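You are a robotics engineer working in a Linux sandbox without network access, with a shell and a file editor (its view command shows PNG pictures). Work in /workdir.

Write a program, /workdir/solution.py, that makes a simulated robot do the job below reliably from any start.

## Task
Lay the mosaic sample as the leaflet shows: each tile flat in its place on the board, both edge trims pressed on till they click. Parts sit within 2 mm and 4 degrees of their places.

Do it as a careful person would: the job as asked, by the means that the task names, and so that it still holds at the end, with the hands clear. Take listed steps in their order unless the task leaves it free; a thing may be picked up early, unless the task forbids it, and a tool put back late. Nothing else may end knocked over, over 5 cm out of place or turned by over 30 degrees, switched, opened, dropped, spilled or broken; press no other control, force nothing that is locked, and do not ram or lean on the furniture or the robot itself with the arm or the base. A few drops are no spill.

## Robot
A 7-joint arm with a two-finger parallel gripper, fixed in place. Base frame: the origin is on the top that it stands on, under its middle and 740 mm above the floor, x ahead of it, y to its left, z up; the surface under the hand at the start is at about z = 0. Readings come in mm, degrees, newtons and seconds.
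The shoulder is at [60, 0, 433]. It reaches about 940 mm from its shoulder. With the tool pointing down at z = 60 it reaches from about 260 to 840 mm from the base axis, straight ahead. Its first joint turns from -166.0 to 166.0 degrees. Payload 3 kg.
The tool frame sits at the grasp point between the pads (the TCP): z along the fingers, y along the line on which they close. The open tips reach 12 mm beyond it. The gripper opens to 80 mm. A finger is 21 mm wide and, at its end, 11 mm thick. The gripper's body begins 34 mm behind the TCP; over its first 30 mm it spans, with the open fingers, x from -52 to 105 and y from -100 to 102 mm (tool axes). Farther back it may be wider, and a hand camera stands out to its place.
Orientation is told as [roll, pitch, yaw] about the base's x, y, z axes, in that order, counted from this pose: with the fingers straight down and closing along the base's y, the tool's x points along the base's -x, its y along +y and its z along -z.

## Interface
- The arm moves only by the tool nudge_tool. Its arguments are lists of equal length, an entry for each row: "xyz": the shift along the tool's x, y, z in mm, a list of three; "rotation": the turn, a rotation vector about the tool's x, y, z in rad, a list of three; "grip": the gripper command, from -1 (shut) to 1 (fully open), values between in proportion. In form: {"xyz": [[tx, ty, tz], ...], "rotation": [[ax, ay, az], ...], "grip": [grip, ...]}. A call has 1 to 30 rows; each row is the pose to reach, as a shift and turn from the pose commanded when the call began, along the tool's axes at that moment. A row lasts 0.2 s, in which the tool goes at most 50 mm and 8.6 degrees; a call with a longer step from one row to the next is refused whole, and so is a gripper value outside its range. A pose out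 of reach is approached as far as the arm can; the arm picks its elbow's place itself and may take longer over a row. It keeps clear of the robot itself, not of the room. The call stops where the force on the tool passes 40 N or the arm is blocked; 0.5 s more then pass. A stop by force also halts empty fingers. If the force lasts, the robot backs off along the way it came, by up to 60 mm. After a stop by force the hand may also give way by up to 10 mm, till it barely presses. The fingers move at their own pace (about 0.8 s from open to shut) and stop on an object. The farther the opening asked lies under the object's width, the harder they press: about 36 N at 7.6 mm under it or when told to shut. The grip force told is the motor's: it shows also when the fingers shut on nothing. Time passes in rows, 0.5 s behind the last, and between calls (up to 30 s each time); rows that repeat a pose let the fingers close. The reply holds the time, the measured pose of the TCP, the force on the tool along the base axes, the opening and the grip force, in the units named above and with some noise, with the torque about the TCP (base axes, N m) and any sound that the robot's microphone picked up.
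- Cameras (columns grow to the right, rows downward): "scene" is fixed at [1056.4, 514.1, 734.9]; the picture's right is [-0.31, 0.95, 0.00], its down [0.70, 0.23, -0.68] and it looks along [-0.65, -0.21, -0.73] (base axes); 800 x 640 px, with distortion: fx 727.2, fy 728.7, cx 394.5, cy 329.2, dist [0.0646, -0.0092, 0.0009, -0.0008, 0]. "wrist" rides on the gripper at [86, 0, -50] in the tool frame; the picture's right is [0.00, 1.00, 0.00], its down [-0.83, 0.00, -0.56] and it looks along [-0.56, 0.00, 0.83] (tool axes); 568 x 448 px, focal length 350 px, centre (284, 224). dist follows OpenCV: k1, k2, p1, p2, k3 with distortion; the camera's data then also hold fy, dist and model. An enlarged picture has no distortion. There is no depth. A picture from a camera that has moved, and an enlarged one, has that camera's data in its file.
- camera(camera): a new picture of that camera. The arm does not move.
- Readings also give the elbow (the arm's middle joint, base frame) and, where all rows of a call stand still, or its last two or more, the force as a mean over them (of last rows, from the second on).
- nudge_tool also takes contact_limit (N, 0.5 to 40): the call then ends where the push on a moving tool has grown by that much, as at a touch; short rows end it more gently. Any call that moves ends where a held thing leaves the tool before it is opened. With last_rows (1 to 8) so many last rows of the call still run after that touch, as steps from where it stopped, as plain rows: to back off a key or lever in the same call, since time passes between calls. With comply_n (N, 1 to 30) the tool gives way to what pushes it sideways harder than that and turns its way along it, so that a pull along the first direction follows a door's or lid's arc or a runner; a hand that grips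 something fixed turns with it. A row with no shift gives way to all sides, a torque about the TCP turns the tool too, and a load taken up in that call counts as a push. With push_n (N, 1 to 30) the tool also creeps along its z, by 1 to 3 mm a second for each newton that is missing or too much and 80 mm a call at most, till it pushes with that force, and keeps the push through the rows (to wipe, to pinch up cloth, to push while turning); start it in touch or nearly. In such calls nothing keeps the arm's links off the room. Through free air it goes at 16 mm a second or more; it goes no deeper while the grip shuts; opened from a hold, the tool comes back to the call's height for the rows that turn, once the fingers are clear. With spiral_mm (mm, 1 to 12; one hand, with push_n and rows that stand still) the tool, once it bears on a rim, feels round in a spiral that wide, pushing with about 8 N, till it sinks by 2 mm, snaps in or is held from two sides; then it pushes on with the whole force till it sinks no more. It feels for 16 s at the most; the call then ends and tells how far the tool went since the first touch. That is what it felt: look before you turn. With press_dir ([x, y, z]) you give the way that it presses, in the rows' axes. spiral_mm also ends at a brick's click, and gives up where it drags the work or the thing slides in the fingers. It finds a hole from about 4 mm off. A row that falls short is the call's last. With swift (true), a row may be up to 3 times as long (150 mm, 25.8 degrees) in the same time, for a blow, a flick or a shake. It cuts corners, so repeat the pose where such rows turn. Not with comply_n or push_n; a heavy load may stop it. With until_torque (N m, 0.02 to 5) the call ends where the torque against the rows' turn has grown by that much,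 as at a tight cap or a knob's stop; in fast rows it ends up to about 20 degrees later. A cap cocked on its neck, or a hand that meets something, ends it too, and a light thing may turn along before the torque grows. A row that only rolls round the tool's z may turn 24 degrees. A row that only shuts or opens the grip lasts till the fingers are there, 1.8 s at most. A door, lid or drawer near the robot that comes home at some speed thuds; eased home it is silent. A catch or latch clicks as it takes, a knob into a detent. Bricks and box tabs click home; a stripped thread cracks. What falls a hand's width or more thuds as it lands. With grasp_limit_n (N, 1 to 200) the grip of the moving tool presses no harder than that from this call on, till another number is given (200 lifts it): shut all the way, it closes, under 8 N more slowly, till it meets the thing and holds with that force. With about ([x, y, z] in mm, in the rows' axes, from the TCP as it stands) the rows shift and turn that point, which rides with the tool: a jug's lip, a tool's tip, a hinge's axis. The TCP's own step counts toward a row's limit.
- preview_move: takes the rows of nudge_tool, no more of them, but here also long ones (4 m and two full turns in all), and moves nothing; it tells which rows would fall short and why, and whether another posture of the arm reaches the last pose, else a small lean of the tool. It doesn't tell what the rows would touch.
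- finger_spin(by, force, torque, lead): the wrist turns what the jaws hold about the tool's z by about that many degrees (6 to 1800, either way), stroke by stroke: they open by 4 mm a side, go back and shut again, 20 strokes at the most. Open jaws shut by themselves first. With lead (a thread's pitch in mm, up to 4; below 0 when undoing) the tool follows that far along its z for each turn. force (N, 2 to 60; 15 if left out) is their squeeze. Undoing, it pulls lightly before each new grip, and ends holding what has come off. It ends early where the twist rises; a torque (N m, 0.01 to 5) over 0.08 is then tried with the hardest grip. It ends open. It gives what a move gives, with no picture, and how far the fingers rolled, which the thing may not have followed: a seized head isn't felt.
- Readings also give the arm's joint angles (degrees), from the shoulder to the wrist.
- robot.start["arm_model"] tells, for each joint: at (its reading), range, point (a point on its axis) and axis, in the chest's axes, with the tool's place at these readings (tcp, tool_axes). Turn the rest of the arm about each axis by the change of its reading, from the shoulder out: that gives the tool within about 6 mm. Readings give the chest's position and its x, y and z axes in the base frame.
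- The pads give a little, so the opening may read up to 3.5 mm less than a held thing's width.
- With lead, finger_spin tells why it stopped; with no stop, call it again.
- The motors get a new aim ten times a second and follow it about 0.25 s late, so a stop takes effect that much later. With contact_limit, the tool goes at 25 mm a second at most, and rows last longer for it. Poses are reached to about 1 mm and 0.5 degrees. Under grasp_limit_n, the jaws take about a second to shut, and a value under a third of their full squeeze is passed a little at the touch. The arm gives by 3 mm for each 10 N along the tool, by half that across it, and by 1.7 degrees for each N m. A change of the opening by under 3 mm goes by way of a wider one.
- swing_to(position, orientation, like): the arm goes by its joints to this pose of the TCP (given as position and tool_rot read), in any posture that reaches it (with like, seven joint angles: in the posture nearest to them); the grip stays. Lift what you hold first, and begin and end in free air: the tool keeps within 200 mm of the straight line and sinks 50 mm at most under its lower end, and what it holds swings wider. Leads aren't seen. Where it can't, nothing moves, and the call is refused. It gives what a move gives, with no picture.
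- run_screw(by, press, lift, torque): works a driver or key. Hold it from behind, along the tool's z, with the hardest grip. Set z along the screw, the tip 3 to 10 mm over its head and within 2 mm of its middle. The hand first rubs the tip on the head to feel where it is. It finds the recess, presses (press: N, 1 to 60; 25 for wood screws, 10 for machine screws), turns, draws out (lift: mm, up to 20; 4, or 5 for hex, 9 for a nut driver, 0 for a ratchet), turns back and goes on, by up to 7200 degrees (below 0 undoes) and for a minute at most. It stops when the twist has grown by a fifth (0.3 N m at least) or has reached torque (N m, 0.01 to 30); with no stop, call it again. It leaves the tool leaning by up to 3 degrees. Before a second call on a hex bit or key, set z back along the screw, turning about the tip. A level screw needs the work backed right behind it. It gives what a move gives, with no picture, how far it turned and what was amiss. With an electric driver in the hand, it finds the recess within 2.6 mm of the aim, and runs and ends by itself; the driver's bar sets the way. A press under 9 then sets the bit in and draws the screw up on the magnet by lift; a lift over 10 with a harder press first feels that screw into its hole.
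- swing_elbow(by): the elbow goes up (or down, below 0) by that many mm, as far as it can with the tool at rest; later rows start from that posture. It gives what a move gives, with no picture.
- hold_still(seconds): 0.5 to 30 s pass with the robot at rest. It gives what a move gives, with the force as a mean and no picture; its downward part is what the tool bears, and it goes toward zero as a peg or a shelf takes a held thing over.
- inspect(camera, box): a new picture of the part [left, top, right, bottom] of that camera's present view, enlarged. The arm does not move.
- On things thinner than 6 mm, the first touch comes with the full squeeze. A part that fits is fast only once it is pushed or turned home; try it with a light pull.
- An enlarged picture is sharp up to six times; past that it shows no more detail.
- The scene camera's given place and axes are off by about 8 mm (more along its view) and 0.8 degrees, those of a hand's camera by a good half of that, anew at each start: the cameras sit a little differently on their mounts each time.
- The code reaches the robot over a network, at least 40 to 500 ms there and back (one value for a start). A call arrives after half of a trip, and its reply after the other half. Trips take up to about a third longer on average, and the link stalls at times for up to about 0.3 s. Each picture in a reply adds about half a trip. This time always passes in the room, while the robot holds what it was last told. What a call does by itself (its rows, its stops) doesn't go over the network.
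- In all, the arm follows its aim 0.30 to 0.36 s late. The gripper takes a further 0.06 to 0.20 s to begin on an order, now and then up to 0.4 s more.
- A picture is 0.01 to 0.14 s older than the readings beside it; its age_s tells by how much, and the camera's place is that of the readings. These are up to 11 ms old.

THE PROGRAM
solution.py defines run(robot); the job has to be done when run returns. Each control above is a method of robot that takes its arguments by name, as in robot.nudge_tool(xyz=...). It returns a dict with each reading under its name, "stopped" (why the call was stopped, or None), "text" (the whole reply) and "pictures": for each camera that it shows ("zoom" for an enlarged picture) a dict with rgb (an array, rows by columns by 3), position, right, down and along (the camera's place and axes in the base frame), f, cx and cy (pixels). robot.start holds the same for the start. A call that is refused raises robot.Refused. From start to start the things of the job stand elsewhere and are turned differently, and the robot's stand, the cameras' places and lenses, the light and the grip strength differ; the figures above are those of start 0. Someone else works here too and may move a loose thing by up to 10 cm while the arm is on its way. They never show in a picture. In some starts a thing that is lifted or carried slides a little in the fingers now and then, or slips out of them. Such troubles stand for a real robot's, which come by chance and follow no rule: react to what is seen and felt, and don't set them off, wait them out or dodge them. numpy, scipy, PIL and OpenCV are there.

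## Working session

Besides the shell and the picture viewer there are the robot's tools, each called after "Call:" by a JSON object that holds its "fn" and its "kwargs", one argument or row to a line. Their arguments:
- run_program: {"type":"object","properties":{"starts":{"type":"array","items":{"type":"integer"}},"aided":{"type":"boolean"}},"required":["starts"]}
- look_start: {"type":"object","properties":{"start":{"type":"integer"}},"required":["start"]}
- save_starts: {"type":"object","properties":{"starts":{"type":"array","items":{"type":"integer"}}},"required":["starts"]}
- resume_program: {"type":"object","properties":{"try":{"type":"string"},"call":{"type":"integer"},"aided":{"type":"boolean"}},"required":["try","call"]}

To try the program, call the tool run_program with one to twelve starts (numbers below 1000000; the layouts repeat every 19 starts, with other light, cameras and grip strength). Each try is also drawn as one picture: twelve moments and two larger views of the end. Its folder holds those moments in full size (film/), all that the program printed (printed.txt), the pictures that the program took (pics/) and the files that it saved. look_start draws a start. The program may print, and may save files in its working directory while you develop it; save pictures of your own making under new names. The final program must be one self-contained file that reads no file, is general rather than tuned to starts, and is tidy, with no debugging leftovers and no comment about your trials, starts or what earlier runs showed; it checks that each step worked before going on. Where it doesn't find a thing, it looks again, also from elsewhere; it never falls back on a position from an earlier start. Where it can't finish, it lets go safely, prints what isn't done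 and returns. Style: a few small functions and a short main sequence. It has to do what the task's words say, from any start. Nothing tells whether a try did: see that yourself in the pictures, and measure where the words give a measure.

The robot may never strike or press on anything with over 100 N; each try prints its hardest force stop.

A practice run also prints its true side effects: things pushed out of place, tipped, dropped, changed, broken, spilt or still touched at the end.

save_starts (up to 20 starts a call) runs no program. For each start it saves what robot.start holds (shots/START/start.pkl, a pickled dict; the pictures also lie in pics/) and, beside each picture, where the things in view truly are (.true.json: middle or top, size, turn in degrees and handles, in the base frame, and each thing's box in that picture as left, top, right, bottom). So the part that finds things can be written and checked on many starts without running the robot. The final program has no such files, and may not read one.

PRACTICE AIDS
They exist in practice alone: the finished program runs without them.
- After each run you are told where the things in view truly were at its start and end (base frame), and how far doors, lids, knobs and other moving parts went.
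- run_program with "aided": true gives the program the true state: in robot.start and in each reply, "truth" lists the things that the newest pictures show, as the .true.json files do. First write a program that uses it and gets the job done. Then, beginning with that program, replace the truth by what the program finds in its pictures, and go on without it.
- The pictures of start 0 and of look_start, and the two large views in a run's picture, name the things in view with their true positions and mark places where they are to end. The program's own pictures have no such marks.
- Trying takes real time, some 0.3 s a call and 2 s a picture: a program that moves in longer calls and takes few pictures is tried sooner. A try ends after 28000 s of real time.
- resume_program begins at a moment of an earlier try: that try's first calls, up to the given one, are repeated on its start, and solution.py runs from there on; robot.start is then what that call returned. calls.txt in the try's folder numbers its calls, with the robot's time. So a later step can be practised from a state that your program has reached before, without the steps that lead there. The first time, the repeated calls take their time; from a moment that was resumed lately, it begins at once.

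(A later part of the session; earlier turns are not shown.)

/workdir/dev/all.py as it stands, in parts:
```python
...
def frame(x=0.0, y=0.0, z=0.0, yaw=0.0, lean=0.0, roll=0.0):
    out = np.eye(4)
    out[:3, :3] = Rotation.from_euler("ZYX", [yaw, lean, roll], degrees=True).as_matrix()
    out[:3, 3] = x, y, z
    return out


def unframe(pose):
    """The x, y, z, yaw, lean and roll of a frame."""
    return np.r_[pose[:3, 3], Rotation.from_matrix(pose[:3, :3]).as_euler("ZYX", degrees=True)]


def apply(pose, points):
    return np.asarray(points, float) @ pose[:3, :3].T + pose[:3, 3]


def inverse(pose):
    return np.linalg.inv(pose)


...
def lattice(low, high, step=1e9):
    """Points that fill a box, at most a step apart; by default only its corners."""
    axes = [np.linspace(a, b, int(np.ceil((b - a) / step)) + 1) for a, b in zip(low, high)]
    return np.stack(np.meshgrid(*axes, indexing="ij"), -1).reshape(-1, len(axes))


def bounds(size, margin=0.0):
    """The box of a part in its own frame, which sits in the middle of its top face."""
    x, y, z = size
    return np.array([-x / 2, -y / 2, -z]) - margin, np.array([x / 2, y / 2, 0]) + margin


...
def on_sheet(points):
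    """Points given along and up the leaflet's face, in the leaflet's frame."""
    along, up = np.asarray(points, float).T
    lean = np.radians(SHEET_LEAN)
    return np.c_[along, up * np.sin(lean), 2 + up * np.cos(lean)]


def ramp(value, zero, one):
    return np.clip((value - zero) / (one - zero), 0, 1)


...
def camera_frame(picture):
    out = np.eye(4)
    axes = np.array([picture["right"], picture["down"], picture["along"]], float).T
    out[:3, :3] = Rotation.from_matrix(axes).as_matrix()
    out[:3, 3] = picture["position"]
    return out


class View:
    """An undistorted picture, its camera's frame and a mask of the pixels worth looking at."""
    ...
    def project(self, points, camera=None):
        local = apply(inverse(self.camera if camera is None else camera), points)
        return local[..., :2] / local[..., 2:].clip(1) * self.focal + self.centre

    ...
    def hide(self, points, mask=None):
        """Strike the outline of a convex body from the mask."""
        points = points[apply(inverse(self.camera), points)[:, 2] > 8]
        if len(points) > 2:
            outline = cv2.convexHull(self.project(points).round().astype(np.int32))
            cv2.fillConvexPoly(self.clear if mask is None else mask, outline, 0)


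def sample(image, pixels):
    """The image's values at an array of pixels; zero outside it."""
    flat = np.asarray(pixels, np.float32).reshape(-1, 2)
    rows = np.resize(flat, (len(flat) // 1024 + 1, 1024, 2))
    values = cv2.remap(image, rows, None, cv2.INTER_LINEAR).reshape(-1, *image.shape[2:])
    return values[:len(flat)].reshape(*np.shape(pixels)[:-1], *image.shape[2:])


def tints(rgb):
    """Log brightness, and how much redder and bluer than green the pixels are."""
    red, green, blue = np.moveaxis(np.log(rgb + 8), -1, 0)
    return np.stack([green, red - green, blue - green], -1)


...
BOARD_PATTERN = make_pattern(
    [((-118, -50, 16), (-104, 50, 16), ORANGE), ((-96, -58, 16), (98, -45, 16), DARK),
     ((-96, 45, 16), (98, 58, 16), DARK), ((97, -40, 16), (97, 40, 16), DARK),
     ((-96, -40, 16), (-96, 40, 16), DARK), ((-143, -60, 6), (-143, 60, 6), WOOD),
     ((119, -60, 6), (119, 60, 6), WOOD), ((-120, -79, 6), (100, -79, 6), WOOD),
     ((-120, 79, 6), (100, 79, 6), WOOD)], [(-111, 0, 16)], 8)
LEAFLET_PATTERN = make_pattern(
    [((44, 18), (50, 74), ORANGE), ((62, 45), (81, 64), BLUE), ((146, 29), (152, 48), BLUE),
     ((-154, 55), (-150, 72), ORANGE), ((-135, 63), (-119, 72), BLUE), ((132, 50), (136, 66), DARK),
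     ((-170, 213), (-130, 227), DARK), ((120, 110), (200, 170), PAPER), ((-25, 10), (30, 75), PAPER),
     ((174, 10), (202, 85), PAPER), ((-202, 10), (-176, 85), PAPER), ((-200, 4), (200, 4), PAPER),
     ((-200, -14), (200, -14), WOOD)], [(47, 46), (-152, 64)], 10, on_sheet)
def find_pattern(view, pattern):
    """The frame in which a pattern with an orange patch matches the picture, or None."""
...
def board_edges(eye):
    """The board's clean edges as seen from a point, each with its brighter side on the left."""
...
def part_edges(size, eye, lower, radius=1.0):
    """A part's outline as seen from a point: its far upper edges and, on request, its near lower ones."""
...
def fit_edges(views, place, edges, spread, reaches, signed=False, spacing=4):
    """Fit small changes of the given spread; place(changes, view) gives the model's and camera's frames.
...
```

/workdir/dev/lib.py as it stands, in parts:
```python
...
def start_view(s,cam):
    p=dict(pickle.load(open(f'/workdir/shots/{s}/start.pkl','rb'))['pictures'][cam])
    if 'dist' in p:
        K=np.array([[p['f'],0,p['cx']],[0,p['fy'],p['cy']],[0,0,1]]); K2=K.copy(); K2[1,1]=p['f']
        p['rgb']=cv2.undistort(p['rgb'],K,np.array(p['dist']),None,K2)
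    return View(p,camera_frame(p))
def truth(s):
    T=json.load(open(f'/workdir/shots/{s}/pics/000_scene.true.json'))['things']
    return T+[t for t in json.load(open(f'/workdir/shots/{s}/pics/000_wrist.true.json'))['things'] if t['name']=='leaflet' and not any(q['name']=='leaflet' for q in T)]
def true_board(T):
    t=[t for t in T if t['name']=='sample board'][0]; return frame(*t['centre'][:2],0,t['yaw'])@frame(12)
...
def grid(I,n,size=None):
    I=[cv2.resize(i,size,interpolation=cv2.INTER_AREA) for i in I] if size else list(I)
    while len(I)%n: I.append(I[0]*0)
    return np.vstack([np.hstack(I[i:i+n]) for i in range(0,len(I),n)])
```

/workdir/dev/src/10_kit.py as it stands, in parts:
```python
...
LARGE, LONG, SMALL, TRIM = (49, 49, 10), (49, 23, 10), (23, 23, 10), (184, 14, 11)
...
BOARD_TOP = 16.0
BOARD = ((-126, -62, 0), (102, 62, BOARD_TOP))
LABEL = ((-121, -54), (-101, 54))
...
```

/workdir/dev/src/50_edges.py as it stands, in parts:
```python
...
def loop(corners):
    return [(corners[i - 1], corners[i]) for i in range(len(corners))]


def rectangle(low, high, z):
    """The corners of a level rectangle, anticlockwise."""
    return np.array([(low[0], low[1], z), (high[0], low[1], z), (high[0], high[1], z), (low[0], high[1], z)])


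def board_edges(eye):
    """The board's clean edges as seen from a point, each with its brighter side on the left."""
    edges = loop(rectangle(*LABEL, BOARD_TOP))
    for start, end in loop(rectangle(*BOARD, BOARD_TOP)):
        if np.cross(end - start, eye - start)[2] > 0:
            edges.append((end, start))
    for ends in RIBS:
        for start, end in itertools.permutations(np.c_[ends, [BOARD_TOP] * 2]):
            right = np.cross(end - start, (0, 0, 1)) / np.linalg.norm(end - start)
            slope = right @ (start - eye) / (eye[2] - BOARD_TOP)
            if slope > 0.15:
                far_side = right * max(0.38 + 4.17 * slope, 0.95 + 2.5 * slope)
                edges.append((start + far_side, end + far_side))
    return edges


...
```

View /workdir/v/a.png

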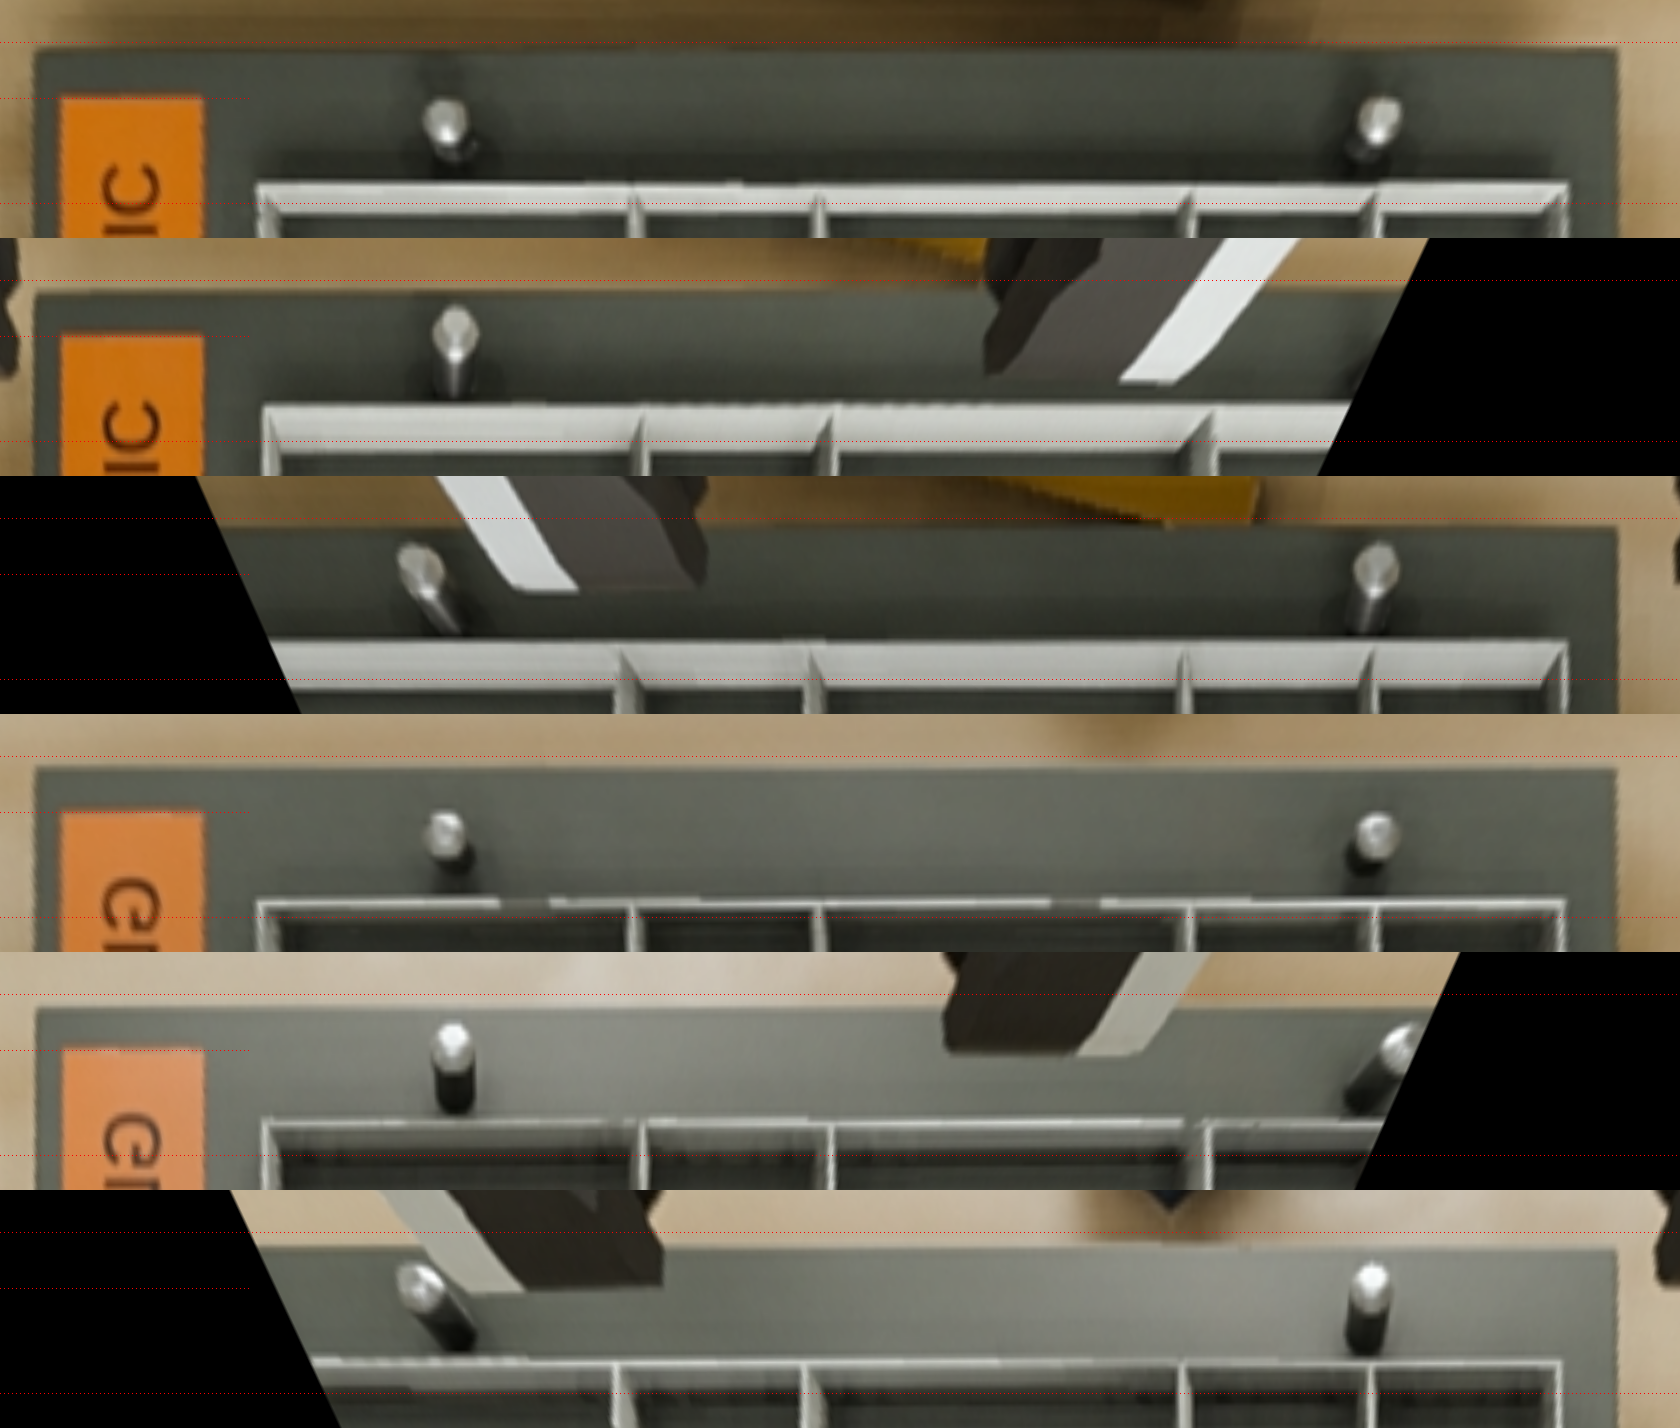

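```bash
cd /workdir/dev; cat > t4.py <<'E'
from lib import *
import lib,time
L=[l for l in pickle.load(open('../runs/004_start3/log.pkl','rb')) if l[0]=='cal']
V=[]
for l in L:
    v=View(l[2],camera_frame(l[2])); v.clear[325:]=0; V.append(v)
B=frame(484.15,293.92,0,44.93); M0=frame(5.24,-.19,4.68,.24,-.47,.06)
def outl(r):
    c=np.array([-12,0,16.]); return lambda eye:[(b+c,a+c) for a,b in part_edges((228,124,16),eye-c,False,r)]
def ribs(eye): return [e for e in board_edges(eye)[4:] if abs(e[0][1])<50 and abs(e[1][1])<50]
def lab(eye): return board_edges(eye)[:4]
def cal(n,views,ed):
    x,e,q=fit_edges(views,lambda c,v:(B@frame(c[0],c[1],0,c[2]),v.camera@M0@frame(*c[3:])),ed,np.array([20,20,5,5,5,5,.6,.6,.6]),(3,2,1.2,1.2),True)
    M,m=fit_edges.dbg
    print(n,x[:3],x[3:],round(q,2),np.percentile(m,[10,50,90])); return x
cal('ribs',V,ribs); cal('lab',V,lab)
for r in (1.5,2,2.5,3):
    cal(f'out {r}',V,outl(r))
    cal(f'all {r}',V,lambda e:outl(r)(e)+ribs(e)+lab(e))
    M,m=fit_edges.dbg; P=np.concatenate([a[0] for a in M])
    print('   ',[(n,np.median(m[k]).round(2).item()) for n,k in [('lab x0',abs(P[:,0]+121)<.01),('lab x1',abs(P[:,0]+101)<.01),('lab y-',abs(P[:,1]+54)<.01),('lab y+',abs(P[:,1]-54)<.01),('x0',P[:,0]<-123),('x1',P[:,0]>99),('y-',P[:,1]<-59),('y+',P[:,1]>59),('ribs',(abs(P[:,0])<99)&(abs(P[:,1])<46))]])
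E
python3 t4.py
```

```text
ribs [0.04 0.   0.06] [-0.15  0.16  0.16 -0.03  0.05  0.07] 0.99 [-0.17  0.01  0.17]
lab [ 0.08  0.04 -0.09] [ 0.14 -0.35  0.46  0.09 -0.07 -0.11] 0.99 [-0.07  0.06  0.23]
out 1.5 [-0.03  0.68 -0.13] [ 0.29 -0.06 -0.25  0.09 -0.09 -0.09] 0.95 [-0.25  0.03  0.3 ]
all 1.5 [-0.01  0.09 -0.  ] [-0.02 -0.07  0.12  0.01 -0.   -0.02] 0.9 [-0.19  0.07  0.48]
    [('lab x0', 0.19), ('lab x1', 0.03), ('lab y-', 0.14), ('lab y+', 0.18), ('x0', 0.07), ('x1', 0.25), ('y-', 0.81), ('y+', -0.19), ('ribs', 0.05)]
out 2 [-0.04  0.68 -0.12] [ 0.27 -0.22  0.08  0.08 -0.08 -0.09] 0.95 [-0.26  0.02  0.3 ]
all 2 [-0.01  0.12  0.  ] [-0.05 -0.09  0.23  0.01  0.01 -0.02] 0.91 [-0.26  0.04  0.42]
    [('lab x0', 0.12), ('lab x1', 0.07), ('lab y-', 0.13), ('lab y+', 0.15), ('x0', -0.06), ('x1', 0.1), ('y-', 0.66), ('y+', -0.31), ('ribs', 0.02)]
out 2.5 [-0.04  0.69 -0.11] [ 0.19 -0.46  0.39  0.08 -0.06 -0.1 ] 0.95 [-0.28  0.    0.32]
all 2.5 [0.01 0.13 0.  ] [-0.08 -0.07  0.34  0.    0.02 -0.01] 0.92 [-0.33  0.01  0.34]
    [('lab x0', 0.08), ('lab x1', 0.09), ('lab y-', 0.12), ('lab y+', 0.08), ('x0', -0.21), ('x1', -0.04), ('y-', 0.53), ('y+', -0.45), ('ribs', 0.0)]
out 3 [-0.04  0.69 -0.1 ] [ 0.15 -0.71  0.68  0.08 -0.05 -0.12] 0.94 [-0.28  0.    0.34]
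all 3 [0.03 0.11 0.01] [-0.06 -0.02  0.42 -0.    0.01  0.01] 0.91 [-0.46 -0.02  0.28]
    [('lab x0', 0.06), ('lab x1', 0.1), ('lab y-', 0.09), ('lab y+', 0.06), ('x0', -0.4), ('x1', -0.17), ('y-', 0.42), ('y+', -0.6), ('ribs', -0.02)]
```

```bash
cd /workdir/dev; python3 - <<'E'
s=open('src/50_edges.py').read()
s=s.replace('''    edges = loop(rectangle(*LABEL, BOARD_TOP))
    for start, end in loop(rectangle(*BOARD, BOARD_TOP)):
        if np.cross(end - start, eye - start)[2] > 0:
            edges.append((end, start))
''','''    edges = loop(rectangle(*LABEL, BOARD_TOP))
    edges += [(end + BOARD_MIDDLE, start + BOARD_MIDDLE)
              for start, end in part_edges(BOARD_SIZE, eye - BOARD_MIDDLE, False, 2.2)]
''')
open('src/50_edges.py','w').write(s)
s=open('src/10_kit.py').read()
s=s.replace("BOARD = ((-126, -62, 0), (102, 62, BOARD_TOP))","BOARD_SIZE, BOARD_MIDDLE = (228, 124, BOARD_TOP), np.array([-12, 0.65, BOARD_TOP])")
open('src/10_kit.py','w').write(s)
E
cat > src/60_parts.py <<'E'


# ---------------------------------------------------------------- finding loose parts

@dataclass
class Sighting:
    size: tuple
    pose: np.ndarray
    tint: np.ndarray
    score: float


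def stencil(size, yaw, sweep, cell):
    """Masks of a part's top face, of its whole outline and of a ring round that, on a grid of cells."""
    corners = apply(frame(yaw=yaw), rectangle(*bounds(size), 0))[:, :2] / cell
    outline = np.r_[corners, corners + sweep / cell]
    half = np.ceil(abs(outline).max(0) + 6 / cell).astype(int)
    top, whole = np.zeros((2, 2 * half[1] + 1, 2 * half[0] + 1), np.uint8)
    for mask, points in ((top, corners), (whole, outline)):
        cv2.fillConvexPoly(mask, cv2.convexHull(((points + half) * 16).astype(np.int32)), 1, shift=4)
    ring = cv2.dilate(whole, np.ones((3, 3), np.uint8), iterations=round(4.5 / cell)) - whole
    return cv2.erode(top, np.ones((3, 3), np.uint8)), whole, ring


def best_stencil(likeness, clear, sizes, sweep, cell):
    """The size, yaw and cell of the part that explains a patch of a likeness map best."""
    def mean(image, mask):
        return cv2.filter2D(image, -1, mask / np.float32(mask.sum()), borderType=cv2.BORDER_CONSTANT)

    best = (0, None, None, None)
    for size in sizes:
        for yaw in np.arange(0, 90 if size[0] == size[1] else 180, 2 if size == TRIM else 6):
            top, _, ring = stencil(size, yaw, sweep * size[2], cell)
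            score = mean(likeness * clear + 0.55 * (1 - clear), top) - mean(likeness * clear + 0.35 * (1 - clear), ring)
            _, peak, _, at = cv2.minMaxLoc(score)
            if peak > best[0]:
                best = (peak, size, yaw, at)
    return best


def find_parts(view, middle, span, cell=1.5):
    """The parts that lie flat on the table in a square round a point."""
    axis = np.arange(-span, span, cell)
    ground = np.dstack([*np.meshgrid(middle[0] + axis, middle[1] + axis), np.full((len(axis),) * 2, 10.0)])
    pixels = view.project(ground)
    clear = np.float32(sample(view.clear, pixels) > 0.99)
    if clear.sum() < 500:
        return []
    tint = cv2.GaussianBlur(sample(tints(view.rgb), pixels), (0, 0), 0.7)
    warm = (clear > 0) & (tint[..., 1] - tint[..., 2] > 0.12)
    tint -= np.median(tint[warm if warm.any() else clear > 0], 0)
    bright, red, blue = np.moveaxis(tint, -1, 0)
    tile, gold = ramp(blue - red, 0.12, 0.22), ramp(-blue - 1.85 * red, 0.07, 0.17)
    vivid = ramp(-red, 0.35, 0.55)
    shades = [vivid * (blue + 0.25 * red > 0.17), vivid * (blue + 0.25 * red <= 0.17),
              (1 - vivid) * (bright > -0.4), (1 - vivid) * (bright <= -0.4)]
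    found = []
    for likeness, sizes, kinds in ((tile, (LARGE, LONG, SMALL), shades), (gold, (TRIM,), [])):
        solid = cv2.morphologyEx(np.uint8(likeness * clear > 0.5), cv2.MORPH_OPEN, np.ones((4, 4), np.uint8))
        count, blobs, stats, middles = cv2.connectedComponentsWithStats(solid)
        least = 0.4 * sizes[-1][0] * sizes[-1][1] / cell ** 2
        for blob in range(1, count):
            left, top, width, height, area = stats[blob]
            if not least < area < 12000 / cell ** 2:
                continue
            crop = np.s_[max(top - 10, 0):top + height + 10, max(left - 10, 0):left + width + 10]
            eye = view.camera[:3, 3] - ground[int(middles[blob][1]), int(middles[blob][0])]
            sweep = eye[:2] / (eye[2] + 10)
            rest = np.float32(likeness[crop] * ((blobs[crop] == blob) | (blobs[crop] == 0)))
            while (rest * (blobs[crop] == blob)).sum() > least:
                best = best_stencil(rest, clear[crop], sizes, sweep, cell)
                if best[0] < 0.75:
                    best = max([best] + [best_stencil(np.float32(rest * kind[crop]), clear[crop], sizes, sweep, cell)
                                         for kind in kinds], key=lambda option: option[0])
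                score, size, yaw, at = best
                if score < 0.55:
                    break
                spike = np.zeros(rest.shape, np.float32)
                spike[at[1], at[0]] = 1
                face, whole, ring = (cv2.filter2D(spike, -1, np.float32(mask[::-1, ::-1]), borderType=cv2.BORDER_CONSTANT) > 0.5
                                     for mask in stencil(size, yaw, sweep * size[2], cell))
                rest[whole] = 0
                face, ring = face & (clear[crop] > 0), ring & (clear[crop] > 0)
                colour = np.median(tint[crop][face], 0) - (np.percentile(bright[crop][ring], 70), 0, 0)
                found.append(Sighting(size, frame(*ground[crop][at[1], at[0], :2], size[2], yaw), colour, score))
    view.dbg = tile * clear, gold * clear
    return found
E
cat > t6.py <<'E'
from lib import *
import time,sys
def true_parts(T):
    P=[t for t in T if 'tile' in t['name'] or 'trim' in t['name']]
    return [(tuple(int(a) for a in t['size']),frame(*t['centre'][:2],t['size'][2],t['yaw'])) for t in P]
names=['blueL','white','blackS','teal','grey','whiteL','black','blueS','tealS','blue','trim','trim']
I=[]
if __name__=='__main__':
  for s in range(19):
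    v=start_view(s,'scene'); T=truth(s); B=find_pattern(v,BOARD_PATTERN); Lf=find_pattern(v,LEAFLET_PATTERN)
    v.hide(apply(B@frame(*BOARD_MIDDLE),lattice(*bounds(BOARD_SIZE,4))))
    v.hide(apply(Lf,np.r_[on_sheet([(-215,-6),(215,-6),(-215,300),(215,300)]),[(-215,195,0),(215,195,0)]]))
    v.hide(lattice((-195,-135,65),(155,220,105)))
    t=time.time(); F=find_parts(v,B[:3,3],560); t=time.time()-t
    D=B@inverse(true_board(T)); P=true_parts(T); out=''; used=set()
    for n,(size,pose) in zip(names,P):
        p=D@pose; d=[np.linalg.norm(f.pose[:2,3]-p[:2,3]) if f.size==size else 1e9 for f in F]; k=int(np.argmin(d))
        if d[k]>28: out+=' MISS:'+n
        else: used.add(k); out+=' %.2f'%F[k].score
    print(s,'%.1fs'%t,out,'| extra',[(f.size[:2],unframe(f.pose)[:2].round().tolist(),round(f.score,2)) for k,f in enumerate(F) if k not in used])
    I.append(cv2.resize(np.dstack([v.dbg[0]*255,v.dbg[1]*200,v.dbg[1]*255]).astype('u1')[::-1],(400,400),interpolation=cv2.INTER_AREA))
  cv2.imwrite('../v/a.png',grid(I,5))
E
python3 t6.py
```

```text
0 10.8s  0.98 0.99 0.99 MISS:teal 1.00 0.99 0.98 0.96 0.98 0.97 0.92 0.94 | extra [((23, 23), [-104.0, -284.0], 0.73), ((23, 23), [-109.0, -257.0], 0.68), ((23, 23), [-106.0, 814.0], 0.72)]
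1 16.3s  0.98 0.99 0.93 0.94 1.00 0.98 0.92 0.95 1.00 1.00 0.99 0.94 | extra [((23, 23), [72.0, -83.0], 0.64), ((49, 23), [88.0, 51.0], 0.69), ((49, 23), [175.0, 76.0], 0.83), ((23, 23), [126.0, 85.0], 0.72)]
2 13.8s  0.81 0.96 0.99 0.93 0.99 0.98 1.00 0.95 0.93 MISS:blue 0.95 0.80 | extra [((49, 49), [672.0, 20.0], 0.91), ((23, 23), [182.0, 107.0], 0.56), ((23, 23), [261.0, 302.0], 0.57), ((184, 14), [422.0, -17.0], 0.84)]
3 10.0s  0.88 0.97 1.00 0.90 0.99 0.97 0.99 0.89 0.98 0.85 0.92 0.95 | extra [((49, 49), [195.0, -252.0], 0.71), ((23, 23), [161.0, -265.0], 0.68), ((49, 23), [93.0, 21.0], 0.69), ((49, 23), [95.0, -28.0], 0.79), ((23, 23), [84.0, 57.0], 0.66)]
4 28.3s  0.90 1.00 0.97 0.96 0.99 0.99 0.99 0.95 0.93 0.90 0.98 0.94 | extra [((23, 23), [443.0, -808.0], 0.56), ((49, 23), [491.0, -517.0], 0.77), ((49, 23), [539.0, -503.0], 0.77), ((23, 23), [575.0, -493.0], 0.71), ((23, 23), [597.0, -487.0], 0.69), ((23, 23), [621.0, -481.0], 0.66), ((49, 23), [657.0, -469.0], 0.6), ((23, 23), [695.0, -463.0], 0.77), ((23, 23), [719.0, -460.0], 0.7), ((23, 23), [531.0, -464.0], 0.67), ((49, 23), [15.0, -107.0], 0.73), ((23, 23), [51.0, -98.0], 0.7), ((23, 23), [-21.0, -115.0], 0.6)]
5 23.9s  0.91 0.90 0.98 MISS:teal 0.99 0.97 0.89 MISS:blueS 0.99 0.96 0.96 0.94 | extra [((49, 49), [-25.0, -627.0], 0.63), ((23, 23), [-22.0, -585.0], 0.65), ((49, 23), [71.0, -247.0], 0.81), ((49, 49), [144.0, -175.0], 0.86), ((49, 23), [48.0, -103.0], 0.72), ((49, 23), [-3.0, -103.0], 0.78), ((23, 23), [-39.0, -96.0], 0.73), ((49, 23), [98.0, -78.0], 0.71), ((23, 23), [83.0, -61.0], 0.64), ((49, 23), [762.0, 305.0], 0.8), ((49, 23), [711.0, 306.0], 0.88), ((23, 23), [677.0, 306.0], 0.7)]
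6 15.8s  0.98 1.00 0.98 0.99 1.00 MISS:whiteL 0.95 0.98 1.00 0.99 MISS:trim 0.90 | extra [((23, 23), [969.0, -328.0], 0.7), ((23, 23), [994.0, -328.0], 0.7), ((23, 23), [1020.0, -328.0], 0.68), ((23, 23), [1047.0, -329.0], 0.68), ((49, 23), [193.0, -172.0], 0.69), ((49, 23), [786.0, 331.0], 0.56), ((49, 23), [174.0, 404.0], 0.59), ((49, 23), [226.0, 403.0], 0.57), ((23, 23), [264.0, 403.0], 0.58), ((49, 23), [327.0, 686.0], 0.59)]
7 8.8s  0.92 0.99 0.97 0.87 0.99 0.95 0.96 1.00 0.99 0.99 0.99 0.99 | extra [((49, 23), [867.0, -56.0], 0.56), ((49, 23), [775.0, 841.0], 0.68)]
8 27.0s  0.96 0.99 0.98 0.95 0.99 0.99 0.97 0.93 0.99 0.95 0.99 0.99 | extra [((49, 23), [173.0, -374.0], 0.78), ((49, 23), [206.0, -335.0], 0.7), ((49, 49), [236.0, -361.0], 0.79), ((23, 23), [279.0, -377.0], 0.67), ((49, 23), [974.0, -148.0], 0.56), ((23, 23), [99.0, -80.0], 0.84), ((49, 49), [114.0, -14.0], 0.77), ((23, 23), [122.0, -52.0], 0.79), ((23, 23), [93.0, -49.0], 0.75), ((49, 49), [101.0, 38.0], 0.69), ((23, 23), [84.0, 76.0], 0.71), ((23, 23), [81.0, -95.0], 0.67), ((23, 23), [81.0, -67.0], 0.65), ((49, 23), [77.0, -16.0], 0.63), ((49, 23), [251.0, 719.0], 0.78), ((49, 23), [213.0, 727.0], 0.71), ((23, 23), [176.0, 728.0], 0.63)]
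9 16.4s  0.90 0.99 1.00 0.93 1.00 0.99 0.96 0.91 0.95 0.96 0.96 0.98 | extra [((49, 23), [1012.0, -64.0], 0.65), ((49, 23), [973.0, -96.0], 0.59), ((49, 23), [934.0, -127.0], 0.57), ((23, 23), [734.0, 851.0], 0.83)]
10 31.3s  0.97 1.00 0.94 0.93 1.00 1.00 0.95 0.91 0.98 0.93 0.81 0.91 | extra [((49, 49), [134.0, -107.0], 0.74), ((23, 23), [168.0, -122.0], 0.81), ((49, 23), [113.0, 5.0], 0.75), ((23, 23), [111.0, -32.0], 0.79), ((23, 23), [108.0, 47.0], 0.75), ((49, 23), [-27.0, 979.0], 0.57), ((49, 23), [-61.0, 967.0], 0.55), ((23, 23), [-88.0, 979.0], 0.6), ((49, 23), [-123.0, 979.0], 0.59), ((49, 49), [-118.0, 940.0], 0.59), ((49, 23), [-130.0, 889.0], 0.7)]
11 7.2s  0.97 0.99 0.99 0.93 1.00 0.99 0.96 0.90 1.00 0.94 0.97 0.99 | extra [((49, 23), [-0.0, -118.0], 0.85), ((23, 23), [49.0, -110.0], 0.7), ((49, 23), [82.0, -76.0], 0.64)]
12 9.8s  0.97 0.97 0.89 0.98 0.99 0.98 0.92 0.96 0.99 1.00 0.87 MISS:trim | extra [((49, 49), [89.0, -47.0], 0.62), ((23, 23), [76.0, -86.0], 0.8)]
13 11.1s  0.99 0.95 0.98 0.84 1.00 0.90 0.98 0.88 0.99 0.97 0.93 0.71 | extra [((23, 23), [852.0, 478.0], 0.56), ((23, 23), [868.0, 589.0], 0.6), ((23, 23), [858.0, 635.0], 0.7), ((49, 23), [900.0, 625.0], 0.66)]
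14 30.1s  0.91 0.98 0.96 0.95 0.99 0.96 0.90 0.92 0.94 0.92 1.00 0.98 | extra [((49, 49), [-360.0, -229.0], 0.69), ((49, 23), [-384.0, -185.0], 0.75), ((23, 23), [-408.0, -158.0], 0.58), ((23, 23), [69.0, -97.0], 0.71), ((49, 23), [88.0, -67.0], 0.75), ((23, 23), [70.0, -53.0], 0.76), ((23, 23), [42.0, -110.0], 0.61), ((23, 23), [51.0, -83.0], 0.68), ((23, 23), [18.0, -115.0], 0.66), ((23, 23), [-6.0, -113.0], 0.64), ((49, 49), [12.0, -79.0], 0.67), ((49, 49), [-39.0, -74.0], 0.78), ((23, 23), [-75.0, -58.0], 0.83), ((23, 23), [46.0, -58.0], 0.75), ((49, 23), [7.0, -43.0], 0.57), ((23, 23), [-447.0, 128.0], 0.81), ((23, 23), [301.0, 130.0], 0.71)]
15 7.1s  0.95 0.99 0.99 0.97 0.99 1.00 1.00 0.95 0.99 0.92 0.97 0.90 | extra [((49, 23), [101.0, 45.0], 0.66), ((23, 23), [106.0, 6.0], 0.67), ((23, 23), [104.0, -16.0], 0.55)]
16 7.2s  1.00 0.91 0.98 0.99 1.00 0.99 0.96 0.99 0.98 0.95 0.98 0.83 | extra []
17 25.0s  0.99 0.98 0.86 0.97 0.98 0.89 0.92 1.00 1.00 1.00 0.97 0.97 | extra [((23, 23), [119.0, -609.0], 0.65), ((23, 23), [95.0, -612.0], 0.72), ((23, 23), [71.0, -612.0], 0.72), ((23, 23), [158.0, -611.0], 0.69), ((23, 23), [47.0, -614.0], 0.66), ((23, 23), [22.0, -614.0], 0.59), ((49, 23), [209.0, -614.0], 0.59), ((23, 23), [139.0, -585.0], 0.55), ((23, 23), [-64.0, -135.0], 0.72), ((23, 23), [65.0, -111.0], 0.69)]
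18 11.1s  0.97 0.99 0.96 0.94 0.99 0.99 0.98 0.97 0.97 0.98 0.95 0.92 | extra [((23, 23), [673.0, 523.0], 0.67), ((23, 23), [648.0, 521.0], 0.6)]
```

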